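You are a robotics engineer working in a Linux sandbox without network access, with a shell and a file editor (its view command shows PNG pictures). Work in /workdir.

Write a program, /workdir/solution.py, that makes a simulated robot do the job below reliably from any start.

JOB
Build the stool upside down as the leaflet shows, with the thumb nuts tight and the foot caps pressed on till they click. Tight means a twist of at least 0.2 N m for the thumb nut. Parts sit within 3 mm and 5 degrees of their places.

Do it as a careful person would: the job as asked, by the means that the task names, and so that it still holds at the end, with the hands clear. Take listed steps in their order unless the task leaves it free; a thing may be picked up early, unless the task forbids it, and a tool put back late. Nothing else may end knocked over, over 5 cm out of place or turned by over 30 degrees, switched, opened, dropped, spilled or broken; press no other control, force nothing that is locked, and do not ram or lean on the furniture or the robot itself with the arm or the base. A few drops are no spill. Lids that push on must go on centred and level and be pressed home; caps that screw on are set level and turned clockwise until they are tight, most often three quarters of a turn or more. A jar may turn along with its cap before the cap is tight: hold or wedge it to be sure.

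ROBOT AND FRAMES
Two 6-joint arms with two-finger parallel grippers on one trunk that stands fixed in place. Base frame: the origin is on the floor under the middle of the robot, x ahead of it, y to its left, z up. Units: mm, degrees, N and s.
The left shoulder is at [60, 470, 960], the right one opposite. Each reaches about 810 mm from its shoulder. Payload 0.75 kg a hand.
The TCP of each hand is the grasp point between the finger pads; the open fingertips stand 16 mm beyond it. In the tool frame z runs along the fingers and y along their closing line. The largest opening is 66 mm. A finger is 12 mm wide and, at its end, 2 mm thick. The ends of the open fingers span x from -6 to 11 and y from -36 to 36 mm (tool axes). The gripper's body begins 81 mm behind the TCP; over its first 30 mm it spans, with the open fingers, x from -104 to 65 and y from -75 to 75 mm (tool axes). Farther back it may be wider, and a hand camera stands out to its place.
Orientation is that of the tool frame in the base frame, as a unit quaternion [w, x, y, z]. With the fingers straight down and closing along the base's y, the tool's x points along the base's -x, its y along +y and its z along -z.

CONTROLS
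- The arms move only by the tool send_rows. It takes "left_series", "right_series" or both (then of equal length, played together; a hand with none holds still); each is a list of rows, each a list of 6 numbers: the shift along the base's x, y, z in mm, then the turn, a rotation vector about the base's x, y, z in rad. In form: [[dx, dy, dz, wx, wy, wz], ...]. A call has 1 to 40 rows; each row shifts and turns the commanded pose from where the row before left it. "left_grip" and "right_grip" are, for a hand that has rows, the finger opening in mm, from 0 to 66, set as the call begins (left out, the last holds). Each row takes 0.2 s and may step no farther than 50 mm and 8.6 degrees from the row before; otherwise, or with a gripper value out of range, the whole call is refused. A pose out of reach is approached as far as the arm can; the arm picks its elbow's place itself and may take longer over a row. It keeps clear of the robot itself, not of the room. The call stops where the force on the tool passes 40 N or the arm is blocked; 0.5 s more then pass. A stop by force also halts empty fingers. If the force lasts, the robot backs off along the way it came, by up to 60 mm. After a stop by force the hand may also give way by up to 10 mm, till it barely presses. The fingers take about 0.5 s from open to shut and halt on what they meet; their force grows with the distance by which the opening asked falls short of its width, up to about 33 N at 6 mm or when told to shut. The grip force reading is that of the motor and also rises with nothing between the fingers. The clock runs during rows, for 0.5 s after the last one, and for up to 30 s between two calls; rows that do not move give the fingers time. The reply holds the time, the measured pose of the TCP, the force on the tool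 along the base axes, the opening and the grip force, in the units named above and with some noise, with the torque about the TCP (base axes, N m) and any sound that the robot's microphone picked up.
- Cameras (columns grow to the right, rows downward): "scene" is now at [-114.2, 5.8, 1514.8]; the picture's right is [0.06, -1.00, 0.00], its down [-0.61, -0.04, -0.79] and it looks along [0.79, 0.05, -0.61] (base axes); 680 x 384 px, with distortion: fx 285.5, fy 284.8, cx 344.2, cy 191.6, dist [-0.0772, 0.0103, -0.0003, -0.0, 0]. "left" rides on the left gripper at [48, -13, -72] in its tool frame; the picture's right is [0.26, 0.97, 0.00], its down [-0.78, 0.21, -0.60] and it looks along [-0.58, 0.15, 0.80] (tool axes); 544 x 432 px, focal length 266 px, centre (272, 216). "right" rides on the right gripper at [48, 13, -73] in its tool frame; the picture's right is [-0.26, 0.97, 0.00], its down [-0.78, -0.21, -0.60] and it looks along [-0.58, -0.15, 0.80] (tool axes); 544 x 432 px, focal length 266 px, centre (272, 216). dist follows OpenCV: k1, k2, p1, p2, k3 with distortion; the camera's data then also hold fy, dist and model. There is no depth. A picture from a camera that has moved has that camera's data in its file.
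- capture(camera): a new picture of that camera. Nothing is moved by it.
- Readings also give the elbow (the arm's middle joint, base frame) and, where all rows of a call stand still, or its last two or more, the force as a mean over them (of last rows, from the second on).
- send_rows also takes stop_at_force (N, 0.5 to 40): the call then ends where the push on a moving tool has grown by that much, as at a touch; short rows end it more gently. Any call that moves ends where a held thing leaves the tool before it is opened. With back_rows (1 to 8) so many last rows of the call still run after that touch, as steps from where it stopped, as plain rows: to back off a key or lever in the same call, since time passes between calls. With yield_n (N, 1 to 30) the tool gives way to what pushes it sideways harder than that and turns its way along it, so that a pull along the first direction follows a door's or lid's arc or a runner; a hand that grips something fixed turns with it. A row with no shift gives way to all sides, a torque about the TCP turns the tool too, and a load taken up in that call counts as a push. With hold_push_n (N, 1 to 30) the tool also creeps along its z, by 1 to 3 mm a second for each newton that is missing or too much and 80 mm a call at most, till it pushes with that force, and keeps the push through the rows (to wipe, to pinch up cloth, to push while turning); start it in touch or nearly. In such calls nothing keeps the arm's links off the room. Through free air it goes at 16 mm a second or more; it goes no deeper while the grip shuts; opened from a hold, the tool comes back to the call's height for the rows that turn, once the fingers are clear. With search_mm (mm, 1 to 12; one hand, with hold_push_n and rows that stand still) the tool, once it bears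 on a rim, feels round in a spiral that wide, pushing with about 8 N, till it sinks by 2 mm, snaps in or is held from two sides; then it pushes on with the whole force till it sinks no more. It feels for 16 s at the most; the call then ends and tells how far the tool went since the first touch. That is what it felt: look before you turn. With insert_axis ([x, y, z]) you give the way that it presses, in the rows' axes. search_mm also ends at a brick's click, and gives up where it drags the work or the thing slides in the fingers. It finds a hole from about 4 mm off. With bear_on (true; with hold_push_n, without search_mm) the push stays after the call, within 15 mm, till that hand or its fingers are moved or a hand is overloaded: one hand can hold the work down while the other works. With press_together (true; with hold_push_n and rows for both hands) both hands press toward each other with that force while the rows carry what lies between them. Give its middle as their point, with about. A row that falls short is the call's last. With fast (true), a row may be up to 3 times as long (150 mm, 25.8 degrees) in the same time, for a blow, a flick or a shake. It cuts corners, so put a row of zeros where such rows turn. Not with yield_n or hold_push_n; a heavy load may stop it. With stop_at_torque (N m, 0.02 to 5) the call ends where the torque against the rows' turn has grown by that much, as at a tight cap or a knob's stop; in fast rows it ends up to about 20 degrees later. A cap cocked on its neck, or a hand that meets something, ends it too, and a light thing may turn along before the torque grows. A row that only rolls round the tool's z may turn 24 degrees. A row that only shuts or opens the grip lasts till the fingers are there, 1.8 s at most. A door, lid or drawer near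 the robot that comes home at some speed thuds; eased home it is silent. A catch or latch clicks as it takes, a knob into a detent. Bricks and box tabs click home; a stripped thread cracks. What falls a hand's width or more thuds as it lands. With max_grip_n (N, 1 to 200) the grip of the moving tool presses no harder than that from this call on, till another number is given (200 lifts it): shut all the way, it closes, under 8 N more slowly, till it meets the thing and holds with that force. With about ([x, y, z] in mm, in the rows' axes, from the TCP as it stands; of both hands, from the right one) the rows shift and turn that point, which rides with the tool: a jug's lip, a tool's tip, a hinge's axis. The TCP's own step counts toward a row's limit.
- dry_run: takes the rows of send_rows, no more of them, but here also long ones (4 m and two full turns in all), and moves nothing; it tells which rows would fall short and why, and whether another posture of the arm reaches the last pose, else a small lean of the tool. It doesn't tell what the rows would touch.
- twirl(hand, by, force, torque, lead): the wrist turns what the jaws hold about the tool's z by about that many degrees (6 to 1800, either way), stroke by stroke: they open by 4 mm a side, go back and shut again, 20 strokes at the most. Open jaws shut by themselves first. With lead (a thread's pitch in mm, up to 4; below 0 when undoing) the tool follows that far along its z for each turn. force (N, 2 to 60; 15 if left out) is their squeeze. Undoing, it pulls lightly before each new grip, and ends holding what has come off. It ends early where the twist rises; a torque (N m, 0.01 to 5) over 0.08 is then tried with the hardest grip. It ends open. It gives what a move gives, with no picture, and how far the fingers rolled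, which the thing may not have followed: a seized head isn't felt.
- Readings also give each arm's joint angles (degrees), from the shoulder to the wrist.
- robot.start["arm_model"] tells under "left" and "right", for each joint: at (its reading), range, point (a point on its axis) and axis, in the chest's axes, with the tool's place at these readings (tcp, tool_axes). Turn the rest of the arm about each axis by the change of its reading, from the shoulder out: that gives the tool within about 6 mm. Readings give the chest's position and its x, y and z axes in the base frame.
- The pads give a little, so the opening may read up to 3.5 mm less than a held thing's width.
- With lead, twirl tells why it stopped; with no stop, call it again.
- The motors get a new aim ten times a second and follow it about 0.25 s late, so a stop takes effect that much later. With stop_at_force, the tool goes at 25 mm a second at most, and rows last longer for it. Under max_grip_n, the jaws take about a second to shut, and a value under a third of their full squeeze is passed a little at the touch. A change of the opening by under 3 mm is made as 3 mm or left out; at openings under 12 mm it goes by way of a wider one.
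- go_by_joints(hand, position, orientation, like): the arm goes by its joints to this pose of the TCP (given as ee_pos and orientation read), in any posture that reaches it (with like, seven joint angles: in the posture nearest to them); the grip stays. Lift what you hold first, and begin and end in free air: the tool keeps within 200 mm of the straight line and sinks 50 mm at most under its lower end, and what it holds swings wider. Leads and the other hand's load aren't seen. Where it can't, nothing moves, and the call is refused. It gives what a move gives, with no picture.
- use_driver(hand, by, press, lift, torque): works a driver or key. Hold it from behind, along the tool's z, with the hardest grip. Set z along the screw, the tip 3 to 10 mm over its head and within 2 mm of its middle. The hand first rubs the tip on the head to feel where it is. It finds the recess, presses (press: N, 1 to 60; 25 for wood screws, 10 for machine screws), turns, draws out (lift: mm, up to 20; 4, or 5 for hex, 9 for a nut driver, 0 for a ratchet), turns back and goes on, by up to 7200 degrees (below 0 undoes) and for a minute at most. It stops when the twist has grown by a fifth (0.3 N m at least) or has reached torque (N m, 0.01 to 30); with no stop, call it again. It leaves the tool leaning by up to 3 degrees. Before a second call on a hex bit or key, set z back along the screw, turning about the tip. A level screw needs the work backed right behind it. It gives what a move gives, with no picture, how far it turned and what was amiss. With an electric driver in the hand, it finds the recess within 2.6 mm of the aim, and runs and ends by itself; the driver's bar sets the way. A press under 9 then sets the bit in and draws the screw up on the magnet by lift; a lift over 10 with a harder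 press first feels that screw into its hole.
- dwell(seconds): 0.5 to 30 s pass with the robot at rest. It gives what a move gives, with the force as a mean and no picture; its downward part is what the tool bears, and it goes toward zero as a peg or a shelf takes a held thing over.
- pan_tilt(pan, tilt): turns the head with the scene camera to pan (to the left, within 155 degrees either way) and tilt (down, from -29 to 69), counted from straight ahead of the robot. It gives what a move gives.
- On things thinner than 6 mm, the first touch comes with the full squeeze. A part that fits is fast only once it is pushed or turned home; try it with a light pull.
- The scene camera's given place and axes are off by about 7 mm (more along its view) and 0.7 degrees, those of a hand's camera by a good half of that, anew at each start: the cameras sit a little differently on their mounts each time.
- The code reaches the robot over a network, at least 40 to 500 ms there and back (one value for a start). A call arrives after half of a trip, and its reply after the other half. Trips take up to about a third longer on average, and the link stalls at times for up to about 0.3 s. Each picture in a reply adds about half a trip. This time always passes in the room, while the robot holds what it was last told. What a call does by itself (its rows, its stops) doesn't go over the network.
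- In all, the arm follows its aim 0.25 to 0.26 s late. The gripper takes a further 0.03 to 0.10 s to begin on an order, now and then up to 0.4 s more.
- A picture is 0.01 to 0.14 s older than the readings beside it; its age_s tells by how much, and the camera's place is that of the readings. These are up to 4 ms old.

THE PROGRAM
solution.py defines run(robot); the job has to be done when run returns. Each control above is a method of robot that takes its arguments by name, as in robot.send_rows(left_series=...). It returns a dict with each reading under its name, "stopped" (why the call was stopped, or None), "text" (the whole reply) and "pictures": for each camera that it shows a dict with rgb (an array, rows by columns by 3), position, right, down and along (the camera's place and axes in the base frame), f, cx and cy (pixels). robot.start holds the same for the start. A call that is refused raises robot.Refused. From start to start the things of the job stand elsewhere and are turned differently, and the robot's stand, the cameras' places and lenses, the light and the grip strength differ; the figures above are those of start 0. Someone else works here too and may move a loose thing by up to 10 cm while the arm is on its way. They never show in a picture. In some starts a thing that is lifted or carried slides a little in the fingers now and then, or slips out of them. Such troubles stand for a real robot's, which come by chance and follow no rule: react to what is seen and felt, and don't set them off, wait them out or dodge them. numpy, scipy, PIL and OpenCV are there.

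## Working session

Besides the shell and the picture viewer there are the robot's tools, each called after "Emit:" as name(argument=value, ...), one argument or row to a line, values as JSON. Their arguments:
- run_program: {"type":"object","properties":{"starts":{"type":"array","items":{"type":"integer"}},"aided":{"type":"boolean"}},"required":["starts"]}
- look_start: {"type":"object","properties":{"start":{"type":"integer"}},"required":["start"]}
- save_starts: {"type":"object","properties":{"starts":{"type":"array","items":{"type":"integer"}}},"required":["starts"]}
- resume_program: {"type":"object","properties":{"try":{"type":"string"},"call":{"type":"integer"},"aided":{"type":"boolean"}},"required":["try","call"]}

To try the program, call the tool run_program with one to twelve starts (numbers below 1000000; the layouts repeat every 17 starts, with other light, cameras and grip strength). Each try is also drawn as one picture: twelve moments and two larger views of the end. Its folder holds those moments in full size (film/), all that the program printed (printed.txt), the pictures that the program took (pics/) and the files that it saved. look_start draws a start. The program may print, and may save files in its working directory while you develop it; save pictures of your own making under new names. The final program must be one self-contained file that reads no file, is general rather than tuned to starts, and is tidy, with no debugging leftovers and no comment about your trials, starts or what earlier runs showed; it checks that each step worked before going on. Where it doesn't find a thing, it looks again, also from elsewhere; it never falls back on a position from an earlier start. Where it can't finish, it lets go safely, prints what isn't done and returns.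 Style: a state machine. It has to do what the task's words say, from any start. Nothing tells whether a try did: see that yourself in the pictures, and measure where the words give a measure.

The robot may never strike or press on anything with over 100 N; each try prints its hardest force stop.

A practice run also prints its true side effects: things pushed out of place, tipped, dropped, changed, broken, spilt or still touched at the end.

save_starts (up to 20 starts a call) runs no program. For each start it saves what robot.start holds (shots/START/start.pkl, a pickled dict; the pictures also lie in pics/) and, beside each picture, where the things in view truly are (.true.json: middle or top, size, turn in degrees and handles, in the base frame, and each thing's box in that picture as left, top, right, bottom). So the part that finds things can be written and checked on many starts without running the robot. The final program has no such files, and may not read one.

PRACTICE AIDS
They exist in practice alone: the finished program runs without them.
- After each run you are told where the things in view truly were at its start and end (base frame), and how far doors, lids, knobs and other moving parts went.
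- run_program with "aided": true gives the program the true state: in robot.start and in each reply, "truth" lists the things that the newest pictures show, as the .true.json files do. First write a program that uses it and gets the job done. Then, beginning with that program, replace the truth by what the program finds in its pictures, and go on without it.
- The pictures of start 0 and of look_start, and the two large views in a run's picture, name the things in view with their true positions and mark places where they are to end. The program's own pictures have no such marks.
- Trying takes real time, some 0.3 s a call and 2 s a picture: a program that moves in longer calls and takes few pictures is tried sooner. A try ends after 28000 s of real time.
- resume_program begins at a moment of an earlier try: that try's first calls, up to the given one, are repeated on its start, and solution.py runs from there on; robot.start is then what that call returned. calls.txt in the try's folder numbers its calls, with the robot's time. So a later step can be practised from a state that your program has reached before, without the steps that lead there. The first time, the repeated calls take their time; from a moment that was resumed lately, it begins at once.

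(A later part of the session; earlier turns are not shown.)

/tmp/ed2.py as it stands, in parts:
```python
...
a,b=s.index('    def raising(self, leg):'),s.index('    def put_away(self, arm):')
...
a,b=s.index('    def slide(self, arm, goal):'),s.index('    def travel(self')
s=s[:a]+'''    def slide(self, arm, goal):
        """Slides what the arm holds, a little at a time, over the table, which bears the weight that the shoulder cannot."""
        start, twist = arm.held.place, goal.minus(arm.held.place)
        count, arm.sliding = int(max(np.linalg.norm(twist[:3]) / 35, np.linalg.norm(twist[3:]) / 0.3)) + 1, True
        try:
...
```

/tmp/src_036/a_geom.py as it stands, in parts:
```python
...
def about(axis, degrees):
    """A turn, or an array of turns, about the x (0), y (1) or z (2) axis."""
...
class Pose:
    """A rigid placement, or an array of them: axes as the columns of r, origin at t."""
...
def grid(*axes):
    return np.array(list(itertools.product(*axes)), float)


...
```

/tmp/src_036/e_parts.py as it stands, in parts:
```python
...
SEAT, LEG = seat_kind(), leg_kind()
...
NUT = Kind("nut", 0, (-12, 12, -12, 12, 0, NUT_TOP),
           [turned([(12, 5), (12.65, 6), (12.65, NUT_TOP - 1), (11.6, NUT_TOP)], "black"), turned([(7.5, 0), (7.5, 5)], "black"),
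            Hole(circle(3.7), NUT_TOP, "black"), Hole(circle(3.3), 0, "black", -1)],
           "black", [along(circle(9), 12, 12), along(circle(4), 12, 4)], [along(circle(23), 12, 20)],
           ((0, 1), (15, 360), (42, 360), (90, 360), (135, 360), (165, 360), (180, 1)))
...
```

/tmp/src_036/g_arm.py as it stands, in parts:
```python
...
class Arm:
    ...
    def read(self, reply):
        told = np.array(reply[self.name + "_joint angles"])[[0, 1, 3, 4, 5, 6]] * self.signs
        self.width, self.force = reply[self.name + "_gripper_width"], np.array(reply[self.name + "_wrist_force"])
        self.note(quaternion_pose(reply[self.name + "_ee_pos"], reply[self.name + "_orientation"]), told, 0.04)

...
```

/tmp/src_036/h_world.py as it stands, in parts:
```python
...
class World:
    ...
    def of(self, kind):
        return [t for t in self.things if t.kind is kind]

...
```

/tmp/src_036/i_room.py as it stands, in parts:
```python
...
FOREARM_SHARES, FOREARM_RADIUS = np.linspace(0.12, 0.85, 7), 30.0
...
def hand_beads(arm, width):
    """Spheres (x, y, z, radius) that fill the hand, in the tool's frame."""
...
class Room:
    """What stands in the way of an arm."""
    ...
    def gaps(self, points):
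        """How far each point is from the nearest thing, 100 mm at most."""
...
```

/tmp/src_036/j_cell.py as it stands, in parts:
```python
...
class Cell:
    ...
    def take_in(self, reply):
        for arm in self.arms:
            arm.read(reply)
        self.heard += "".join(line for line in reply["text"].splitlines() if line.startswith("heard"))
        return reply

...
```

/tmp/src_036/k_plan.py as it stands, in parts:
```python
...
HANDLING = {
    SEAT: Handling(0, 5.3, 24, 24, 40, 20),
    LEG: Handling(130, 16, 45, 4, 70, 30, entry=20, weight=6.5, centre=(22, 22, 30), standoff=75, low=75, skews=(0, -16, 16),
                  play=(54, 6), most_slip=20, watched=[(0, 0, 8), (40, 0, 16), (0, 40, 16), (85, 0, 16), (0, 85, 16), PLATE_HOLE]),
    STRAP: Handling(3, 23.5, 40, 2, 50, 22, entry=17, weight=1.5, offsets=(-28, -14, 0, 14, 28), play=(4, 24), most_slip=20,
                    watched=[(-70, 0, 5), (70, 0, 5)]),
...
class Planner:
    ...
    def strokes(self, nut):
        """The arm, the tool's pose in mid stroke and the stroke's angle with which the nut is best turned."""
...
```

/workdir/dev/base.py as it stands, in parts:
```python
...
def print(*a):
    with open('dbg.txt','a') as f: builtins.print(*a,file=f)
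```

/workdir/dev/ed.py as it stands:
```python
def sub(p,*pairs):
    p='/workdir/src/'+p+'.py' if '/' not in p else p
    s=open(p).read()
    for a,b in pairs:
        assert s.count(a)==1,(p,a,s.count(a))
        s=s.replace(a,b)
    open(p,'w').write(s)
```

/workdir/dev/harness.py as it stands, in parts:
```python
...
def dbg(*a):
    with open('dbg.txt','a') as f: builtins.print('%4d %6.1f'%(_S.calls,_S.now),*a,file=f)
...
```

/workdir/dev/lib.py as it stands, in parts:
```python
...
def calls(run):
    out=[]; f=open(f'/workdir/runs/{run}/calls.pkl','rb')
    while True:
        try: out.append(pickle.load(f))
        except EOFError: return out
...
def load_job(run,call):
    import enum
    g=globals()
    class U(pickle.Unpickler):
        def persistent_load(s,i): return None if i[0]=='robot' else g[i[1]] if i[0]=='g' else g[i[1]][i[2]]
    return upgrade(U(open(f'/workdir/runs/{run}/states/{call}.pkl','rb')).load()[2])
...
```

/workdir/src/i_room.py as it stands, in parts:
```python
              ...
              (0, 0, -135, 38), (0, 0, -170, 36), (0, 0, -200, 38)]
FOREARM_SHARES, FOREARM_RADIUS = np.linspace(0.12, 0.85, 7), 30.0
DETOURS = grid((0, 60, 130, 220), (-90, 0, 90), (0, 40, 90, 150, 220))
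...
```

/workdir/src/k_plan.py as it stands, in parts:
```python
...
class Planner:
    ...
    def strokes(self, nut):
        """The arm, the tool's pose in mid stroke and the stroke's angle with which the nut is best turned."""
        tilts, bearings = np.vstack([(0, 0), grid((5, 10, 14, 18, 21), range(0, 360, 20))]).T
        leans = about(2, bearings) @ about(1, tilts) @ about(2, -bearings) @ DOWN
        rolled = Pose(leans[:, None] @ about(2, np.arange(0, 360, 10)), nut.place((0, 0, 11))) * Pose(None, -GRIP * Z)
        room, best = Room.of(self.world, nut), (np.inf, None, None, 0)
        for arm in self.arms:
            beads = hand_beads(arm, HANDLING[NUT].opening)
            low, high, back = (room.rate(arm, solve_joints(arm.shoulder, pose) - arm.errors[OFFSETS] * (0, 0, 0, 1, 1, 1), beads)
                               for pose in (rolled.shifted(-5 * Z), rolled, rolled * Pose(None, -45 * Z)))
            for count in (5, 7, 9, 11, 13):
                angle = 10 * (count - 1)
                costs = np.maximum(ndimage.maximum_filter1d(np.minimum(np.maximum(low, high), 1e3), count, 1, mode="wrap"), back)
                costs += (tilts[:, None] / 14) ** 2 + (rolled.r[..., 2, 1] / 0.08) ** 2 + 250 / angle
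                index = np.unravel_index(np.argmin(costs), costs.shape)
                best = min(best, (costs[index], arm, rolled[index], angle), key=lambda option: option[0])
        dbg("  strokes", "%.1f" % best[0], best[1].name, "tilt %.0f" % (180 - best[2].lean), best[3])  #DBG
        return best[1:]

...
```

```bash
cd /workdir; cat dev/all.py | head -60; awk '$1>=854 && $1<=1020' runs/036_start250/dbg.txt | grep -v "follow" | tail -62 | cut -c1-170
```

```text
# common dev imports
__name__='lib'
for _m in ('inhand','views'):
    exec(open(f'/workdir/dev/{_m}.py').read().replace("exec(open('/workdir/dev/lib.py').read())","") if _m=='views' else open(f'/workdir/dev/{_m}.py').read())
 932 1515.1 STROKE 13 turned 79 twist 0.00 width 25.4 height 4.1 miss [2.67 0.55 3.81]
 934 1518.2   nudge [ 1.75 -2.24 -3.92  0.    0.    0.  ] by [ 1.25 -3.34 -6.47] exp [ 1.48 -2.44 -3.86  0.16 -0.19  0.05] got [ 2.94 -1.92 -1.47  0.16 -0.46  0.42]
 935 1519.1   nudge [-1.18 -0.32 -2.45 -0.16  0.46 -0.42] by [-0.73 -0.42 -1.1 ] exp [-0.94 -0.76 -2.41 -0.08  0.1  -0.01] got [-0.77 -0.38 -1.91  0.    0.04 -0.06]
 937 1522.0 STROKE 14 turned 79 twist 0.00 width 25.7 height 3.9 miss [2.99 0.53 3.77]
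 939 1524.9   nudge [ 1.02 -2.14 -2.93  0.    0.    0.  ] by [-0.08 -3.54 -3.98] exp [ 0.8  -2.25 -2.93 -0.01 -0.07 -0.02] got [-0.24 -2.1  -3.41 -0.21 -0.06  0.58]
 940 1525.9   nudge [ 1.26 -0.05  0.49  0.21  0.06 -0.58] by [ 0.61 -0.55 -2.36] exp [ 1.23 -0.14  0.17  0.13 -0.2   0.01] got [ 0.32 -0.69 -0.61  0.01 -0.01  0.01]
 942 1529.2 STROKE 15 turned 79 twist 0.00 width 26.0 height 3.7 miss [2.48 0.9  2.69]
 944 1531.5   look r [ 0.37  0.52 -0.    0.04 -0.01  0.06] seat 0.28 leg 0.54 leg 0.80 stra 0.91 stra 0.59 wash 0.33 nut 0.59 nut 0.55
 945 1533.0   nudge [ 2.33 -0.48 -2.26  0.    0.    0.  ] by [ 3.43 -1.93 -5.31] exp [ 2.35 -0.54 -2.15 -0.02 -0.1   0.23] got [ 2.92 -0.76  0.01  0.2   0.03  0.25]
 946 1534.0   nudge [-0.6   0.28 -2.27 -0.2  -0.03 -0.25] by [-2.05  3.18 -2.12] exp [-0.47  0.22 -2.24 -0.09  0.14 -0.06] got [ 0.65  1.77  0.32  0.28 -0.31 -0.01]
 947 1534.9   nudge [-1.25 -1.49 -2.58 -0.48  0.29 -0.24] by [-1.2  -2.99  3.82] exp [-1.36 -1.1  -2.69 -0.16  0.2  -0.01] got [-1.12 -0.65 -1.71 -0.18  0.13  0.03]
 949 1537.9 STROKE 16 turned 79 twist 0.00 width 25.3 height 3.3 miss [ 1.82 -1.22  2.44]
 951 1540.7   nudge [ 1.9  -2.92 -4.17  0.    0.    0.  ] by [ 0.8  -4.22 -4.82] exp [ 1.7  -3.1  -4.12  0.05 -0.24  0.1 ] got [ 0.48 -3.53 -6.11 -0.05 -0.19  0.55]
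 952 1541.7   nudge [ 1.43  0.62  1.94  0.05  0.19 -0.55] by [ 2.08  1.22 -0.36] exp [ 1.4   0.67  2.06  0.15 -0.18 -0.02] got [ 1.86 -0.06  2.21  0.12 -0.18 -0.01]
 954 1545.0 STROKE 17 turned 79 twist 0.00 width 25.6 height 3.1 miss [3.75 0.79 3.85]
 956 1548.1   nudge [ 1.24 -1.62 -2.37  0.    0.    0.  ] by [ 0.44 -2.07 -3.77] exp [ 1.04 -1.59 -2.17  0.1  -0.13  0.  ] got [ 0.46 -1.11 -2.29 -0.04 -0.21  0.42]
 958 1551.0 STROKE 18 turned 79 twist 0.00 width 25.4 height 2.9 miss [2.22 0.25 2.19]
 960 1554.1   nudge [ 1.72 -2.67 -3.87  0.    0.    0.  ] by [ 1.72 -4.07 -5.92] exp [ 1.52 -2.87 -3.78  0.02 -0.24  0.19] got [ 2.25 -1.95 -1.29  0.07 -0.36  0.51]
 961 1555.0   nudge [-0.53 -0.72 -2.58 -0.07  0.36 -0.51] by [-0.53 -0.72 -2.08] exp [-0.57 -0.86 -2.52 -0.04  0.02  0.01] got [ 0.4   0.02 -0.08  0.08 -0.08 -0.02]
 962 1556.0   nudge [-0.93 -0.74 -2.5  -0.15  0.44 -0.49] by [-0.93 -0.24 -1.15] exp [-0.96 -0.81 -2.49 -0.08  0.09 -0.03] got [-2.77 -1.88 -7.43 -0.08  0.21  0.19]
 964 1559.3 STROKE 19 turned 79 twist 0.00 width 26.2 height 2.7 miss [3.51 0.72 3.49]
 966 1561.4   look r [ 0.77  1.2  -0.33  0.19 -0.09  0.11] seat 0.21 leg 0.48 leg 0.65 stra 0.85 stra 0.67 wash 0.50 nut 0.54 nut 0.56
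 967 1563.0   nudge [ 4.26 -1.79  3.68  0.    0.    0.  ] by [ 3.91 -2.74  0.58] exp [ 4.26 -1.55  3.69  0.14 -0.31  0.12] got [ 4.02 -2.22  0.84  0.08  0.01  0.32]
 968 1564.0   nudge [ 0.24  0.44  2.84 -0.08 -0.01 -0.32] by [-0.41  2.04  3.94] exp [ 0.4   0.45  2.68 -0.04  0.09  0.06] got [ 1.47  0.66  4.12  0.07 -0.01 -0.01]
 969 1564.9   nudge [-1.23 -0.22 -1.28 -0.15 -0.01 -0.31] by [-1.83 -1.22  2.52] exp [-1.01 -0.72 -1.33 -0.13  0.19 -0.  ] got [-1.45 -1.13 -1.35 -0.19  0.29 -0.  ]
 971 1567.8 STROKE 20 turned 79 twist 0.00 width 25.4 height 2.9 miss [ 3.4  -3.34 -3.5 ]
 973 1570.9   nudge [ 2.21 -0.77 -3.9   0.    0.    0.  ] by [ 4.46  0.98 -2.6 ] exp [ 2.11 -0.8  -3.91 -0.26  0.34 -0.  ] got [ 6.1   3.12  9.1   0.68 -1.    0.56]
 974 1571.9   nudge [ -3.89  -3.89 -12.99  -0.68   1.    -0.56] by [-4.04 -4.09 -6.74] exp [ -4.22  -4.13 -12.92  -0.34   0.47   0.04] got [ -3.57  -5.12 -12.28  -0.48   
 975 1572.8   nudge [-0.32  1.23 -0.72 -0.21  0.56 -0.61] by [-2.77  3.43 -2.02] exp [-0.33  1.12 -0.53  0.12 -0.12 -0.07] got [-1.35  1.17 -1.78  0.06 -0.03  0.02]
 977 1575.7 STROKE 21 turned 79 twist 0.00 width 25.4 height 2.7 miss [ 2.25 -0.78  3.87]
 979 1578.8   nudge [ 2.38 -2.89 -3.43  0.    0.    0.  ] by [ 1.13 -3.74 -5.83] exp [ 2.16 -3.01 -3.19  0.16 -0.24  0.01] got [ 1.81 -3.71 -4.39  0.12 -0.22  0.36]
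 981 1582.1 STROKE 22 turned 79 twist 0.00 width 25.7 height 2.5 miss [ 4.13 -0.01  2.96]
 983 1585.2   nudge [ 2.25 -1.18 -1.95  0.    0.    0.  ] by [ 0.5  -2.63 -5.8 ] exp [ 2.07 -1.42 -1.86  0.26 -0.34  0.01] got [ 0.93 -1.81 -3.87  0.23 -0.29  0.34]
 984 1586.2   nudge [ 1.32  0.62  1.93 -0.23  0.29 -0.34] by [ 1.62  1.77 -0.32] exp [ 1.15  0.89  1.93  0.14 -0.18  0.02] got [ 1.62  1.31  2.52  0.22 -0.28  0.  ]
 986 1588.9     >> send_rows ['stopped in row 7 (right hand): the torque grew by the amount asked; the commanded pose is now the measured one']
 987 1589.7 STROKE 23 turned 27 twist 1.00 width 25.4 height 2.3 miss [2.31 1.23 1.85]
 989 1591.5   look r [ 0.68  0.69  0.56  0.06 -0.29 -0.06] seat 0.25 leg 0.38 leg 0.76 stra 0.82 stra 0.70 wash 1.00 wash 0.25 nut 0.51 nut 0.44
 990 1593.2   nudge [ 1.93 -0.53 -4.93  0.    0.    0.  ] by [ -1.12  -3.38 -11.68] exp [ 1.39 -0.72 -4.5   0.42 -0.53  0.11] got [ 0.83 -0.3  -6.91  0.41 -0.23  0.41]
 991 1594.1   nudge [ 1.1  -0.23  1.97 -0.41  0.23 -0.41] by [3.45 1.22 6.12] exp [ 1.   -0.26  1.91 -0.18  0.34  0.06] got [1.9  0.68 5.39 0.07 0.   0.08]
 992 1595.1   nudge [-0.8  -0.91 -3.42 -0.48  0.23 -0.49] by [-2.35 -1.46 -2.82] exp [-0.97 -0.94 -3.35 -0.07  0.04 -0.09] got [-0.71 -0.44 -2.31 -0.05  0.02 -0.07]
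 994 1598.0 STROKE 24 turned 79 twist 0.00 width 25.6 height 1.9 miss [ 2.18 -0.57  4.83]
 996 1601.1   nudge [ 1.92 -2.21 -3.83  0.    0.    0.  ] by [ 3.17 -1.71 -7.38] exp [ 1.9  -2.13 -3.66  0.   -0.01  0.06] got [ 2.65 -0.7   0.34  0.21 -0.53  0.67]
 997 1602.0   nudge [-0.73 -1.51 -4.18 -0.21  0.53 -0.67] by [-3.88  0.19  0.02] exp [-1.07 -1.02 -4.06 -0.05  0.02 -0.13] got [-1.21 -1.1  -4.21 -0.1  -0.   -0.04]
 999 1605.2     >> send_rows ['stopped in row 7 (right hand): the torque grew by the amount asked; the commanded pose is now the measured one']
1000 1606.0 STROKE 25 turned 28 twist 1.00 width 25.9 height 1.7 miss [2.2  2.64 3.38]
1002 1607.7   look r [ 0.8   0.56  0.47  0.03 -0.22 -0.08] seat 0.24 leg 0.41 leg 0.71 stra 0.83 stra 0.74 wash 0.83 wash 0.25 nut 0.57 nut 0.46
1003 1609.4   nudge [ 4.19 -0.43 -2.68  0.    0.    0.  ] by [ 4.54 -1.88 -8.13] exp [ 4.2  -0.38 -2.66  0.18 -0.22  0.17] got [ 7.56  3.07  6.73  0.95 -0.91  0.56]
1004 1610.3   nudge [-3.36 -3.5  -9.4  -0.95  0.91 -0.56] by [-3.36 -3.65 -3.3 ] exp [-3.56 -3.63 -9.37 -0.32  0.48  0.07] got [ -4.34  -4.32 -10.77  -0.41   0.59   0.1 ]
1005 1611.2   nudge [ 0.98  0.82  1.37 -0.54  0.31 -0.66] by [ 1.28  1.97 -0.53] exp [ 0.98  0.73  1.43  0.13 -0.17  0.01] got [ 2.09  1.59  3.32  0.32 -0.32 -0.02]
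1007 1613.9     >> send_rows ['stopped in row 6 (right hand): the torque grew by the amount asked; the commanded pose is now the measured one']
1008 1614.7 STROKE 26 turned 20 twist 1.00 width 25.7 height 1.5 miss [4.05 0.9  2.78]
1010 1616.2   look r [ 0.33  0.37  0.24 -0.04 -0.05  0.09] seat 0.32 leg 0.38 leg 0.70 stra 0.81 stra 0.68 wash 1.00 wash 0.33 nut 0.49 nut 0.50
1011 1617.6   nudge [ 3.77 -0.52 -4.61  0.    0.    0.  ] by [  0.22  -4.82 -13.61] exp [ 2.9  -1.14 -3.81  0.57 -0.74  0.19] got [ 3.47 -0.48 -4.28  0.56 -0.61  0.46]
1013 1620.3     >> send_rows ['stopped in row 6 (right hand): the torque grew by the amount asked; the commanded pose is now the measured one']
1014 1621.0 STROKE 27 turned 19 twist 1.00 width 26.2 height 1.4 miss [3.55 1.5  4.57]
1017 1624.9 === CHOOSE cpu 145 08:18:17
1017 1624.9   direct nut [ 260.87 -136.    739.04] -> [520.64  50.41 771.28] left 6.4 apart 5.2
1017 1624.9 === PICK cpu 145 08:18:18
1017 1624.9 PICK nut [ 260.87 -136.    739.04] left cost 6.4 tilt 25 to [520.64  50.41 771.28] slot
1017 1624.9   route r to [ 300. -600. 1060.] q [-28. -16. 107.  -0.  89.  -8.] length 794 least gap -1.8
1018 1633.3   route l to [ 268.64 -109.43  802.23] q [ -65.   52.   60.  -21.   50. -127.] length 913 least gap 15.7
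1020 1639.3   look l [ 1.77 -0.1  -0.03 -0.22 -0.02  0.31] seat 0.77 leg 0.92 leg 0.44 nut 0.91
```

```bash
cd /workdir; cat dev/inhand.py | head -30; grep -n "^def " dev/lib.py dev/views.py; sed -n 1,30p src/e_parts.py; cat dev/strokes.py | head -40
```

```text
# inhand.py KIND RUN... : first looks at held parts: support at the hand-over pose, outline thickening (mm)
exec(open('/workdir/dev/relook.py').read().split("if __name__")[0])
import re
def held_looks(kindname,runs):
    for run in runs:
        L=open(f'/workdir/runs/{run}/dbg.txt').read().splitlines()
        for l in L:
            if '=== FIT' in l:
                call=int(l.split()[0]); job=load_job(run,call); arm=job.move.arm
                if arm.held and arm.held.kind.name==kindname:
                    try: p=arm.develop(pic_at(run,call))
                    except Exception as e: continue
                    yield run,call,job,arm,p
if __name__=='__main__':
  for run,call,job,arm,p in held_looks(sys.argv[1],sys.argv[2:]):
    t=arm.held; nominal=arm.place*job.move.grasp.inv
    place,s,c=fit_alone([p],t.kind,nominal,spread((1,1,0.01),0.01),(),arm.place*Pose(None,GRIP))
    e=Edges(p,t.kind.shape,place,3,(),2.); m=e.misfit(p,place); k=p.f/np.linalg.norm(place.t-p.pose.t)
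    o=e.outline&(e.weight>.2)
    print(run[4:],call,arm.name[0],'tilt %2.0f'%(180-job.move.grasp.lean),'sup %.2f'%s,'too wide by %.2f +- %.2f mm'%(np.median(m[o])/k,np.std(m[o])/k),'n',o.sum(),e.expected,'shift',((place.t-nominal.t)@arm.place.r).round(1),'believed',D(t.pose.minus(job.move.grasp.inv)).round(1))
dev/lib.py:5:def q2R(q): return Rotation.from_quat([q[1],q[2],q[3],q[0]]).as_matrix()
dev/lib.py:6:def crude_block(p):
dev/lib.py:10:def draw(p,items,k=2,cam=None):
dev/lib.py:18:def tile(ims,out,cols=2,rot=True):
dev/lib.py:24:def load_views(run):
dev/lib.py:32:def cam_fit(p,bodies,scheds=((30,12),(20,6),(10,3),(5,1.5),(3,.7),(3,.5)),sig=np.r_[15,15,15,.08,.08,.08]):
dev/lib.py:42:def zoom(p,items,centre,half=(45,35),k=8,found=True):
dev/lib.py:53:def calls(run):
dev/lib.py:58:def pics_of(run):
dev/lib.py:60:def paintmap(p):
dev/lib.py:64:def gam(p): return np.clip(255*(p.rgb/255)**.7,0,255).astype('uint8')
dev/lib.py:65:def track(run):
dev/lib.py:81:def load_job(run,call):
dev/lib.py:88:def pic_at(run,call):
dev/lib.py:91:def reply_at(run,call): return next(r for c,n,kw,r in calls(run) if c==call)
dev/lib.py:92:def dbg(*a): pass
dev/lib.py:93:def dbg_look(*a): pass
dev/lib.py:94:def D(t): return t*[1,1,1,57.3,57.3,57.3]
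dev/views.py:3:def load_view(f):
dev/views.py:12:def files(*runs): return [f for r in runs for f in sorted(glob.glob(f'/workdir/runs/{r}/views/*.pkl'),key=lambda f:(f.split('/')[-3],int(os.path.basename(f)[:-4])))]
dev/views.py:13:def tag(f): return f.split('/')[-3][9:]+':'+os.path.basename(f)[:-4]
dev/views.py:14:def crop(p,point,items=(),mm=24,size=168):


# ---------------------------------------------------------------- the parts

SEAT_HALF, SEAT_TOP, STUD_TOP, STUD_AT, POST_AT = 150.0, 22.0, 42.0, 70.0, 125.0
POST_TOP, PLATE_TOP, STRAP_TOP, WASHER_TOP, NUT_TOP, CAP_TOP, CAP_DEPTH = 178.0, 3.0, 5.0, 2.0, 17.0, 24.0, 18.0
REST_TOP, PEG_TOP, PEGS = 14.0, 18.0, (-75, -25, 25, 75)
PLATE_HOLE = np.array([55.0, 55.0, 0.0])
CORNERS = np.array([(-1, -1), (1, -1), (1, 1), (-1, 1)])
STUDS = np.c_[CORNERS * STUD_AT, np.full(4, 33.0)]


class Kind:
    """A kind of thing: its shape, the boxes that it fills, points inside and outside by which it is spotted,
    and, if it is small, the ways it can come to lie after a fall (leans, each with the span of its headings)."""

    def __init__(self, name, period, boxes, shape=(), paint=None, inside=(), outside=(), leans=()):
        self.name, self.period, self.shape, self.paint = name, period, shape, paint
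        self.boxes = np.array(boxes, float).reshape(-1, 3, 2)
        self.inside, self.outside = (np.vstack(p) if p else None for p in (inside, outside))
        self.corners = np.vstack([grid(*box) for box in self.boxes])
        self.hull = np.vstack([part.corners for part in shape if isinstance(part, Solid)] or [self.corners])
        self.middle = (self.corners.min(0) + self.corners.max(0)) / 2
        self.radius = np.linalg.norm((self.corners - self.middle)[:, :2], axis=1).max()
        self.stances = [about(2, np.arange(0, span, 15)) @ about(1, lean) for lean, span in leans]
        self.small, self.blot_height = bool(leans), min(self.middle[2], 35)
        self.least_support = 0.2 if paint == "black" else 0.3


def seat_kind():
import sys,glob,re
for f in sorted(glob.glob(f'/workdir/runs/{sys.argv[1]}_start*/dbg.txt')):
    S=[]
    def flush():
        if S: print(f.split('/')[-2][9:],hdr,len(S),'strokes; t %.0f'%(S[-1][0]-S[0][0]),'|',' '.join('%d/%.2f/%.1f'%s[1:] for s in S[:2]),'...',' '.join('%d/%.2f/%.1f'%s[1:] for s in S[-3:]),'maxtw %.2f'%max([s[2] for s in S[:-2]]+[0])); S.clear()
    for l in open(f):
        if '  strokes' in l: flush(); hdr=' '.join(l.split()[:1]+l.split()[3:])
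        m=re.search(r'([\d.]+) STROKE \d+ turned (-?\d+) twist (-?[\d.]+) width [\d.]+ height (-?[\d.]+)',l)
        if m: S.append((float(m[1]),int(m[2]),float(m[3]),float(m[4])))
    flush()
```

```bash
cd /workdir; sed -n 53,92p dev/lib.py; cat > /tmp/g1.py <<'E'
exec(open('/workdir/dev/all.py').read())
run,c0,c1=sys.argv[1],int(sys.argv[2]),int(sys.argv[3])
job=load_job(run,c1+0) if False else load_job(run,int(sys.argv[4]))
side=sys.argv[5]; arm=[a for a in job.arms if a.name==side][0]
posts=Room([(t.kind,t.place) for t in job.world.of(LEG)])
corners=grid((-18,18),(-75,75),(-81,-112))
beads=hand_beads(arm,38)[:14]
for c,n,kw,r in calls(run):
    if c0<=c<=c1 and n=='send_rows':
        q=np.delete(np.array(r[side+'_joint angles']),2)*np.delete(arm.signs,2) if len(arm.signs)==7 else None
        arm.take_in(r) if hasattr(arm,'take_in') else arm.read(r)
        P=arm.place
        g=posts.gaps(P(beads[:,:3]))-beads[:,3]; gc=posts.gaps(P(corners))
        rows=np.array(kw[side+'_series']); 
        print(c,'roll' if abs(rows[:,3:]).sum()>.3 else 'mv  ','j6 %.0f'%arm.q[5],'w %.1f'%arm.width,'bead',g.argmin(),'%.1f'%g.min(),'corner %.1f'%gc.min(),'F',np.round(arm.force),'T %.2f'%np.dot(r[side+'_wrist_torque'],P.r[:,2]),'STOP' if r['stopped'] else '')
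E
grep -n "def " src/g_arm.py
```

```text
def calls(run):
    out=[]; f=open(f'/workdir/runs/{run}/calls.pkl','rb')
    while True:
        try: out.append(pickle.load(f))
        except EOFError: return out
def pics_of(run):
    return [(kw['camera'],r['pictures'][kw['camera']]) for _,n,kw,r in calls(run) if n=='capture']
def paintmap(p):
    im=np.zeros(p.rgb.shape)
    for k,c in dict(green=(0,110,0),wood=(200,60,0),gold=(255,230,0),steel=(150,150,150)).items(): im+=p.paint[k][...,None]*c
    b=p.paint['black'][...,None]; return np.clip(im*(1-b)+b*np.array([0,60,255]),0,255).astype('uint8')
def gam(p): return np.clip(255*(p.rgb/255)**.7,0,255).astype('uint8')
def track(run):
    """per call: hand, q before, q after, aim before, aim after, aim path, reply"""
    out=[]; cmd={}; q={}
    sh={n:np.array([60,470*s,960.]) for n,s in SIDES.items()}; sg={n:np.array([-s,1,1,-s,1,-s]) for n,s in SIDES.items()}
    for c,n,kw,r in calls(run):
        if n=='capture': continue
        new={h:solve_joints(sh[h],quaternion_pose(r[h+'_ee_pos'],r[h+'_orientation']),np.array(r[h+'_joint angles'])[[0,1,3,4,5,6]]*sg[h]) for h in SIDES}
        if n=='go_by_joints': h=kw['hand']; cmd[h]=quaternion_pose(kw['position'],kw['orientation'])
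        elif n=='send_rows':
            h='left' if 'left_series' in kw else 'right'
            if h in cmd and h in q:
                path=[solve_joints(sh[h],cmd[h],q[h])]
                for row in kw[h+'_series']: cmd[h]=cmd[h].nudged(np.array(row)); path.append(solve_joints(sh[h],cmd[h],path[-1]))
                out.append(dict(c=c,h=h,q0=q[h],q=new[h],path=np.array(path),r=r,kw=kw,sh=sh[h]))
        q=new
    return out
def load_job(run,call):
    import enum
    g=globals()
    class U(pickle.Unpickler):
        def persistent_load(s,i): return None if i[0]=='robot' else g[i[1]] if i[0]=='g' else g[i[1]][i[2]]
    return upgrade(U(open(f'/workdir/runs/{run}/states/{call}.pkl','rb')).load()[2])
exec(open('/workdir/dev/upgrade.py').read())
def pic_at(run,call):
    k=[c for c,n,kw,r in calls(run) if n=='capture'].index(call)
    f=[f for f in sorted(glob.glob(f'/workdir/runs/{run}/pics/*.json'),key=lambda f:int(os.path.basename(f).split('_')[0])) if not os.path.basename(f).startswith('000')][k]; d=json.load(open(f)); d['rgb']=cv2.imread(f[:-4]+'png')[...,::-1]; return d
def reply_at(run,call): return next(r for c,n,kw,r in calls(run) if c==call)
def dbg(*a): pass
20:def quaternion_pose(position, q):
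27:    def __init__(self, name, start, belief):
47:    def read(self, reply):
52:    def note(self, tool, told, sigma):
67:    def correct(self, change):
72:    def true_links(self, q):
76:    def true_pose(self, q):
80:    def rates(self, point, size):
88:    def joints_for(self, tool, near):
100:    def finger_points(self):
108:    def find_mount(self, picture):
113:        def outline(mount):
130:            def misfit(e):
138:    def develop(self, data):
146:    def mask_fingers(self, picture, width):
154:    def bears(self):
158:    def burden(self, q):
162:    def pinned(self, q):
166:    def within_strength(self, path):
173:    def band(self, q):
181:    def strain(self):
186:    def at_rest(self, rest, slack):
190:    def pent_up(self, point):
195:    def aims_along(self, path):
209:    def shift_for(self, point, wanted, scale):
224:    def learn(self, before, rate):
233:    def rows(self, aims):
```

```bash
cd /workdir; sed -i '/q=np.delete/d' /tmp/g1.py; cp /tmp/g1.py dev/gaps.py; python3 dev/gaps.py 036_start250 955 1014 1017 right
```

```text
955 roll j6 -162 w 37.6 bead 13 21.1 corner 26.0 F [ 4.  2. -1.] T 0.03 
956 mv   j6 -162 w 37.6 bead 13 20.3 corner 26.0 F [ 5.  3. -1.] T -0.04 
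958 roll j6 -84 w 25.4 bead 9 24.0 corner 49.1 F [ 6.  7. -9.] T -0.05 
959 roll j6 -162 w 38.5 bead 13 21.4 corner 26.0 F [-1. -0. -1.] T -0.04 
960 mv   j6 -163 w 38.5 bead 13 19.2 corner 25.3 F [2. 2. 1.] T 0.00 
961 mv   j6 -163 w 38.5 bead 13 19.0 corner 25.2 F [3. 2. 1.] T -0.01 
962 mv   j6 -163 w 38.5 bead 13 18.3 corner 27.9 F [ 3.  3. -1.] T -0.01 
964 roll j6 -85 w 26.2 bead 9 25.3 corner 50.4 F [ 9. 10. -9.] T -0.10 
965 roll j6 -162 w 38.2 bead 13 19.4 corner 29.0 F [ 2.  1. -0.] T -0.01 
967 mv   j6 -163 w 38.2 bead 13 15.8 corner 28.5 F [-3. -2. -0.] T -0.02 
968 mv   j6 -163 w 38.2 bead 13 15.8 corner 27.1 F [-3. -2. -1.] T 0.01 
969 mv   j6 -163 w 38.2 bead 13 15.4 corner 28.4 F [ 5.  4. -0.] T -0.04 
971 roll j6 -85 w 25.4 bead 9 23.2 corner 46.7 F [ 9.  7. -4.] T -0.06 
972 roll j6 -162 w 38.5 bead 13 16.3 corner 28.7 F [ 1.  2. -1.] T -0.01 
973 mv   j6 -163 w 38.5 bead 13 17.2 corner 23.2 F [-5. -4.  0.] T 0.04 
974 mv   j6 -163 w 38.5 bead 13 13.9 corner 28.4 F [3. 2. 1.] T -0.01 
975 mv   j6 -163 w 38.5 bead 13 15.4 corner 28.5 F [ 3.  2. -0.] T -0.03 
977 roll j6 -85 w 25.4 bead 9 22.5 corner 43.1 F [ 4.  5. -0.] T -0.05 
978 roll j6 -162 w 38.5 bead 13 16.6 corner 28.6 F [ 1.  1. -0.] T -0.02 
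979 mv   j6 -163 w 38.5 bead 13 12.7 corner 29.9 F [2. 2. 0.] T 0.00 
981 roll j6 -85 w 25.7 bead 9 22.6 corner 40.7 F [ 8.  8. -9.] T -0.04 
982 roll j6 -162 w 37.7 bead 13 13.4 corner 30.8 F [ 1.  1. -1.] T -0.02 
983 mv   j6 -163 w 37.7 bead 13 11.4 corner 31.6 F [ 3.  2. -1.] T -0.02 
984 mv   j6 -163 w 37.7 bead 13 11.9 corner 30.0 F [-4. -3.  1.] T -0.01 
986 roll j6 -134 w 25.4 bead 13 -3.3 corner 64.4 F [-4. -2.  1.] T 0.24 STOP
988 roll j6 -162 w 38.4 bead 13 11.7 corner 31.2 F [ 1.  0. -0.] T -0.06 
990 mv   j6 -163 w 38.4 bead 13 10.4 corner 32.5 F [ 4.  2. -0.] T -0.05 
991 mv   j6 -163 w 38.4 bead 13 10.3 corner 30.7 F [-3. -2. -1.] T -0.03 
992 mv   j6 -163 w 38.4 bead 13 10.1 corner 31.5 F [ 4.  2. -1.] T 0.02 
994 roll j6 -84 w 25.6 bead 9 21.6 corner 36.3 F [  2.   2. -11.] T -0.02 
995 roll j6 -162 w 38.4 bead 13 11.1 corner 31.8 F [ 2.  2. -0.] T -0.04 
996 mv   j6 -163 w 38.4 bead 13 9.9 corner 30.4 F [-1. -1.  1.] T 0.02 
997 mv   j6 -163 w 38.4 bead 13 9.4 corner 32.0 F [4. 2. 0.] T 0.01 
999 roll j6 -134 w 26.0 bead 13 -2.1 corner 67.0 F [-2. -2.  0.] T -0.04 STOP
1001 roll j6 -162 w 37.9 bead 13 10.0 corner 33.9 F [ 0. -0. -1.] T 0.02 
1003 mv   j6 -163 w 37.9 bead 13 9.4 corner 29.3 F [-5. -3.  1.] T 0.03 
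1004 mv   j6 -163 w 37.9 bead 13 7.1 corner 34.3 F [ 4.  2. -0.] T -0.02 
1005 mv   j6 -163 w 37.9 bead 13 7.5 corner 32.4 F [-4. -3. -0.] T -0.00 
1007 roll j6 -143 w 25.8 bead 13 -4.4 corner 57.6 F [-7. -3.  1.] T 0.24 STOP
1009 roll j6 -162 w 37.7 bead 13 7.7 corner 34.9 F [-2. -2. -1.] T -0.02 
1011 mv   j6 -163 w 37.7 bead 13 5.7 corner 34.7 F [2. 1. 1.] T 0.04 
1013 roll j6 -144 w 26.2 bead 13 -3.8 corner 57.0 F [-1. -1.  5.] T 0.10 STOP
```

```bash
cd /workdir; sed -n 72,135p src/j_cell.py; sed -n 152,244p src/g_arm.py
```

```text
    def nudge(self, arm, shift, free=True):
        """Shifts the command without turning it, which the motors follow more finely."""
        before = arm.q
        aim = solve_joints(arm.shoulder, Links(arm.shoulder, arm.aim).tool.shifted(shift), arm.aim)
        if np.isnan(aim).any():
            raise NoWay("out of reach")
        self.send(arm, [aim, aim])
        if free:
            arm.learn(before, 0.0)

    def line(self, arm, goal, step=20.0, grip=None, free=True):
        """Moves the tool straight to this pose, easing in at the end."""
        start, q, path = arm.place, arm.q, []
        twist = goal.minus(start)
        count = int(1.5 * max(np.linalg.norm(twist[:3]) / step, np.linalg.norm(twist[3:]) * 250 / step)) + 1
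        for share in np.sin(np.arange(1, count + 1) / count * np.pi / 2):
            q = arm.joints_for(start.nudged(twist * share), q)
            path.append(q)
        self.follow(arm, path, grip, free)

    def slide(self, arm, goal):
        """Slides what the arm holds, a little at a time, over the table, which bears the weight that the shoulder cannot."""
        start, twist = arm.held.place, goal.minus(arm.held.place)
        count, arm.sliding = int(max(np.linalg.norm(twist[:3]) / 35, np.linalg.norm(twist[3:]) / 0.3)) + 1, True
        try:
            for step in range(1, count + 1):
                self.line(arm, start.nudged(twist * step / count).shifted(Z) * arm.held.pose.inv, 9, free=False)
                self.look(arm)
        finally:
            arm.sliding = False

    def travel(self, arm, goal, grip=None):
        """Takes the tool to this pose round whatever is in the way, with the other arm parked."""
        for other in self.arms:
            if other is not arm:
                self.park(other)
        self.follow(arm, Route(self.world, arm, goal, grip).path(), grip)

    def park(self, arm):
        if not arm.parked:
            self.follow(arm, Route(self.world, arm, Pose(about(2, 20 * arm.side) @ DOWN, (300, 600 * arm.side, 1060))).path())
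            arm.parked = True

    def steer(self, arm, frame, move, tolerance, free=True):
        """Makes a small move with a frame on the tool."""
        now = arm.place * frame
        shift, expected = arm.shift_for(now.t, move, tolerance)
        if not free or abs((expected - move) / tolerance).max() < 0.85:
            self.nudge(arm, shift, free)
            dbg("  nudge", D(move), "by", shift, "exp", D(expected), "got", D((arm.place * frame).minus(now)))  #DBG
        else:
            rates = arm.true_links(arm.q)[0].rates(now.t) / tolerance[:, None]
            turns = np.linalg.solve(rates.T @ rates + 0.5 * np.eye(6), rates.T @ (move / tolerance))
            if turns[1] < 0 and arm.pinned(arm.q):
                rates[:, 1] = 0
                turns = np.linalg.solve(rates.T @ rates + 0.5 * np.eye(6), rates.T @ (move / tolerance))
            self.follow(arm, [arm.q + turns])
            dbg("  joints", D(move), "got", D((arm.place * frame).minus(now)))  #DBG

    def settle(self, arm, frame, goal, tolerance, tries=5):
        """Brings a frame on the tool to its goal, unless it comes to bear on something."""
        for _ in range(tries):
            miss = goal.minus(arm.place * frame)
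            if np.all(abs(miss) < tolerance) or miss[2] < 0 and arm.bears:

    @property
    def bears(self):
        """Whether the hand bears down on something."""
        return self.force[2] + self.load > 7.5

    def burden(self, q):
        links = Links(self.shoulder, q)
        return links.burden(self.load, links.tool(self.load_at))

    def pinned(self, q):
        """Whether the shoulder can only hold and lower its load in this posture, not raise it."""
        return (self.burden(q) > self.strength) & (not self.sliding)

    def within_strength(self, path):
        """The path with the elbow doing the lifting wherever the shoulder cannot."""
        made = [self.q]
        for q in path:
            made.append(with_shoulder_at(self.shoulder, q, made[-1][1]) if q[1] < made[-1][1] and self.pinned(made[-1]) else q)
        return made[1:]

    def band(self, q):
        """For each joint, where it comes to rest relative to its aim: the middle and half the width."""
        links = Links(self.shoulder, q)
        own = links.loads()[1]
        extra = links.moments(links.tool(self.load_at)) * self.load
        middle = np.array([0, 0.55 + 0.13 * own, 0.3, 0, 0, 0]) + extra / STIFFNESS + self.bias
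        return middle, np.array([0.17, 0.3 + 0.125 * own, 0.4, 0.12, 0.2, 0.15]) + abs(extra) * (0, 0.125, 0.07, 0.1, 0.1, 0)

    def strain(self):
        """Where each joint stands relative to the middle of its band, and the band's half width."""
        middle, slack = self.band(self.q)
        return self.q - self.aim - middle - self.ripple, slack

    def at_rest(self, rest, slack):
        """The nearest place in its band at which each joint can stand."""
        return np.clip(rest, -slack, slack + (0, 9 * self.pinned(self.q), 0, 0, 0, 0))

    def pent_up(self, point):
        """How far this point would move if nothing held it."""
        rest, slack = self.strain()
        return Links(self.shoulder, self.q).rates(point)[:3] @ (self.at_rest(rest, slack) - rest)

    def aims_along(self, path):
        """Aims that take the joints through these angles."""
        rest, slack = self.strain()
        aims, before, push = [], self.q, -np.clip(rest / slack, -1, 1) * (abs(rest) < 1.5 * slack)
        if self.pinned(self.q):
            push[1] = min(push[1], 0)
        for q in path:
            moved = abs(q - before) > 0.3 * np.minimum(slack, 0.5)
            push = np.where(moved, np.sign(q - before), push)
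            before = np.where(moved, q, before)
            middle, slack = self.band(q)
            aims.append(q - middle + push * slack)
        return aims

    def shift_for(self, point, wanted, scale):
        """The plain shift of the command that comes nearest to the wanted move of a point, and the move it gives."""
        links = Links(self.shoulder, self.q)
        rates, to_joints = links.rates(point), np.linalg.inv(links.rates(links.tool.t))[:, :3]
        rest, slack = self.strain()
        rest, best = self.at_rest(rest, slack), wanted[:3]
        for step in (1.6, 0.5, 0.15):
            shifts = best + step * SHIFT_GRID
            turns = shifts @ to_joints.T
            moves = (self.at_rest(rest - turns, slack) - rest + turns) @ rates.T
            wound_up = beyond(self.q[1] - self.aim[1] - turns[:, 1], MOST_LAG, 0.1)
            k = np.argmin(np.sum(((moves - wanted) / scale) ** 2, 1) + 0.01 * np.sum(shifts ** 2, 1) + wound_up)
            best = shifts[k]
        return best, moves[k]

    def learn(self, before, rate):
        """After a move through free air, a joint that was just moving stands at the edge of its band."""
        rest, slack = self.strain()
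        moving = abs(self.q - before) > 0.25 * np.minimum(slack, 0.6)
        miss = rest - np.where(moving, -np.sign(self.q - before) * slack, self.at_rest(rest, slack))
        lasting = rate * np.clip(miss, -0.8, 0.8)
        self.bias += lasting
        self.ripple += miss - lasting

    def rows(self, aims):
        """The rows that lead the command through these aims, cut up where a step is too long."""
        rows = []
        for aim in aims:
            for count in itertools.count(1):
                poses = [Links(self.shoulder, self.aim + (aim - self.aim) * k / count).tool for k in range(count + 1)]
                steps = np.array([b.minus(a) for a, b in zip(poses, poses[1:])])
                if np.all(np.linalg.norm(steps[:, :3], axis=1) < 49) and np.all(np.linalg.norm(steps[:, 3:], axis=1) < 0.148):
                    break
            rows += steps.tolist()
            self.aim = aim
        return rows
```

```bash
cd /workdir; grep -n "FIRST_TURN" src/*.py | head -3; grep -n "def spread" -A8 src/*.py; grep -n "def minus" -A6 src/a_geom.py; grep -n "def yaw" -A5 src/a_geom.py; grep -n "def take_in" -A14 src/j_cell.py; sed -n 47,52p src/g_arm.py; sed -n 135,142p src/j_cell.py
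python3 - <<'E'
exec(open('/workdir/dev/ed.py').read())
sub('i_room',("FOREARM_SHARES, FOREARM_RADIUS =","RAIL_CORNERS = grid((-10, 10), (-67, 67), (-90, -104), [13])\nFOREARM_SHARES, FOREARM_RADIUS ="))
sub('k_plan',("            beads = hand_beads(arm, HANDLING[NUT].opening)\n            low, high","            beads = np.vstack([hand_beads(arm, HANDLING[NUT].opening), RAIL_CORNERS])\n            low, high"))
E
cat > /tmp/g2.py <<'E'
exec(open('/workdir/dev/all.py').read())
import re,time
full=RAIL_CORNERS.copy(); corners=grid((-18,18),(-75,75),(-81,-112))
for f in sorted(glob.glob('/workdir/runs/036_start*/dbg.txt')):
    run=f.split('/')[-2]
    for l in open(f):
        if '=== TIGHTEN' in l:
            c=int(l.split()[0]); job=load_job(run,c); out=[]
            posts=Room([(t.kind,t.place) for t in job.world.of(LEG)])
            for rc in (full[:0],full):
                RAIL_CORNERS=rc
                arm,mid,ang=job.planner.strokes(job.slot.thing)
                P=Pose(mid.r@about(2,np.linspace(-ang/2,ang/2,25)),mid.t-3*Z); b=hand_beads(arm,38)[:14]
                out.append('%s t%2.0f a%3d bead %4.1f corner %4.1f'%(arm.name[0],180-mid.lean,ang,(posts.gaps(P(b[:,:3]))-b[:,3]).min(),posts.gaps(P(corners)).min()))
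            print(run[9:],'%4d'%c,' | '.join(out))
E
time python3 /tmp/g2.py
```

```text
src/k_plan.py:32:RELAY_COST, PINNED_COST, WORST_COST, WORK_REACH, FIRST_TURN = 4.0, 2.0, 90.0, 642.0, 12.0
src/k_plan.py:117:        poses += (poses[0] * Pose(about(2, FIRST_TURN)),) * (kind is NUT)
src/l_job.py:603:        self._roll(arm, FIRST_TURN, 0)
src/f_belief.py:5:def spread(shift, tilt, yaw=None):
src/f_belief.py-6-    """Standard deviations of a pose, from mm along its three axes and degrees."""
src/f_belief.py-7-    return np.r_[np.broadcast_to(shift, 3), np.radians([tilt, tilt, tilt if yaw is None else yaw])]
src/f_belief.py-8-
src/f_belief.py-9-
src/f_belief.py-10-def carried(pose_r, lever):
src/f_belief.py-11-    """Maps a shift and turn in the given axes to the shift and turn of a point at the end of the lever."""
src/f_belief.py-12-    rates = np.zeros((6, 6))
src/f_belief.py-13-    rates[:3, :3] = rates[3:, 3:] = pose_r
119:    def minus(self, other):
120-        return np.r_[self.t - other.t, turn_of(self.r @ other.r.T)]
121-
122-
123-# ---------------------------------------------------------------- shapes
124-
125-def circle(radius, centre=(0, 0), sides=32):
100:    def yaw(self):
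101-        return heading(self.r[..., 0])
102-
103-    @property
104-    def lean(self):
105-        return np.degrees(np.arccos(np.clip(self.r[..., 2, 2], -1, 1)))
18:    def take_in(self, reply):
19-        for arm in self.arms:
20-            arm.read(reply)
21-        self.heard += "".join(line for line in reply["text"].splitlines() if line.startswith("heard"))
22-        return reply
23-
24-    def heard_click(self):
25-        return "snap" in self.heard or "click" in self.heard
26-
27-    def aim_anew(self, arm, q=None):
28-        """Sets the arm's command outright, by default so that it rests where it is."""
29-        q = arm.q if q is None else q
30-        arm.aim = q - arm.band(q)[0]
31-        tool = Links(arm.shoulder, arm.aim).tool
32-        x, y, z, w = Rotation.from_matrix(tool.r).as_quat().tolist()
    def read(self, reply):
        told = np.array(reply[self.name + "_joint angles"])[[0, 1, 3, 4, 5, 6]] * self.signs
        self.width, self.force = reply[self.name + "_gripper_width"], np.array(reply[self.name + "_wrist_force"])
        self.note(quaternion_pose(reply[self.name + "_ee_pos"], reply[self.name + "_orientation"]), told, 0.04)

    def note(self, tool, told, sigma):
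            if np.all(abs(miss) < tolerance) or miss[2] < 0 and arm.bears:
                break
            self.steer(arm, frame, miss, tolerance)

    def feel_in(self, arm, frame, goal, depth):
        """Sinks the mouth of a hole over what is to go into it, whose top is at the goal. Tells whether it seems to be in."""
        touches = 0
        for _ in range(16):
238  686 l t 5 a120 bead  8.1 corner  1.9 | l t 5 a120 bead  8.5 corner 12.4
238  801 r t 5 a120 bead  7.3 corner  9.7 | r t 5 a120 bead  7.3 corner  9.6
238  922 r t18 a 80 bead 26.2 corner 26.8 | r t18 a 80 bead 26.2 corner 26.8
238 1077 l t 5 a120 bead  8.1 corner 10.1 | l t 5 a120 bead  8.1 corner 10.1
242  533 r t10 a100 bead 17.3 corner 27.1 | r t10 a100 bead 17.3 corner 27.1
242  687 r t 5 a100 bead  7.0 corner  0.5 | r t 5 a100 bead  7.0 corner  0.5
242  798 r t14 a100 bead  5.4 corner  2.9 | r t 5 a 60 bead 10.1 corner  4.0
242  937 l t21 a 60 bead  5.7 corner  2.7 | r t21 a 60 bead 37.1 corner 41.9
244  473 r t10 a100 bead 13.4 corner 10.0 | r t14 a 80 bead 19.2 corner 17.2
244  594 r t 5 a120 bead  1.8 corner -1.1 | r t 5 a120 bead  7.1 corner  3.8
244  652 r t 5 a100 bead  3.3 corner -1.8 | r t10 a100 bead  7.2 corner  3.9
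244  735 l t 5 a120 bead  5.5 corner -0.4 | l t 5 a120 bead  5.5 corner  9.7
244  869 l t10 a120 bead 16.2 corner 11.3 | l t10 a120 bead 16.2 corner 11.3
245  548 r t 5 a120 bead  7.2 corner 12.0 | r t 5 a120 bead  7.2 corner  7.2
245  664 r t18 a 80 bead 24.6 corner 23.6 | r t18 a 80 bead 24.6 corner 23.6
245  838 l t14 a 80 bead 16.2 corner  7.6 | l t 5 a 60 bead  8.7 corner 21.3
245 1101 l t10 a100 bead 16.2 corner 23.1 | l t10 a100 bead 16.2 corner 23.1
248  566 r t14 a120 bead 23.3 corner 18.5 | r t14 a120 bead 23.3 corner 18.5
248  708 r t 5 a120 bead  8.5 corner  9.9 | r t 5 a120 bead  8.5 corner 11.3
248  824 l t18 a 80 bead 24.8 corner 24.8 | l t18 a 80 bead 24.8 corner 24.8
248  964 l t 5 a120 bead  8.1 corner 12.3 | l t 5 a120 bead  8.1 corner  8.3
250  502 r t 5 a120 bead  8.9 corner  7.8 | r t 5 a120 bead  8.9 corner 14.0
250  720 l t 5 a120 bead  7.1 corner 14.6 | l t 5 a120 bead  7.1 corner 14.6
250  854 r t14 a 80 bead 19.5 corner 21.2 | r t14 a 80 bead 19.5 corner 21.2
250 1052 l t21 a 80 bead 29.3 corner 28.5 | l t21 a 80 bead 29.3 corner 28.5
250 1345 l t21 a 80 bead 31.0 corner 31.3 | l t21 a 80 bead 31.0 corner 31.3
251  474 r t 5 a120 bead  6.9 corner  0.5 | r t 5 a120 bead  8.2 corner 11.7
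251  606 r t 5 a120 bead  8.6 corner  3.1 | r t 5 a120 bead  8.6 corner 13.8
251  711 l t 5 a120 bead  9.1 corner 12.3 | l t 5 a120 bead  9.1 corner 12.3
251  873 l t18 a 80 bead 25.5 corner 25.0 | l t18 a 80 bead 25.5 corner 25.0
252  628 r t10 a120 bead 17.2 corner 14.1 | r t10 a120 bead 17.2 corner 14.1
252  745 r t 5 a120 bead  8.0 corner 15.2 | r t 5 a120 bead  8.0 corner 15.2
252  866 l t 5 a120 bead  8.0 corner  5.1 | l t 5 a120 bead  8.1 corner  6.6
252  980 l t18 a 80 bead 26.0 corner 28.5 | l t18 a 80 bead 26.0 corner 28.5
253  499 r t10 a120 bead 15.4 corner  8.8 | r t10 a100 bead 16.9 corner 27.9
253  605 r t 5 a120 bead  2.3 corner -0.9 | r t 5 a120 bead  8.1 corner  3.9
253  690 l t 5 a120 bead  7.8 corner  9.5 | l t 5 a120 bead  7.8 corner  9.5
253  826 l t21 a100 bead 29.8 corner 23.5 | l t21 a100 bead 29.8 corner 23.5
real	0m51.482s
user	1m27.473s
sys	0m2.888s
```

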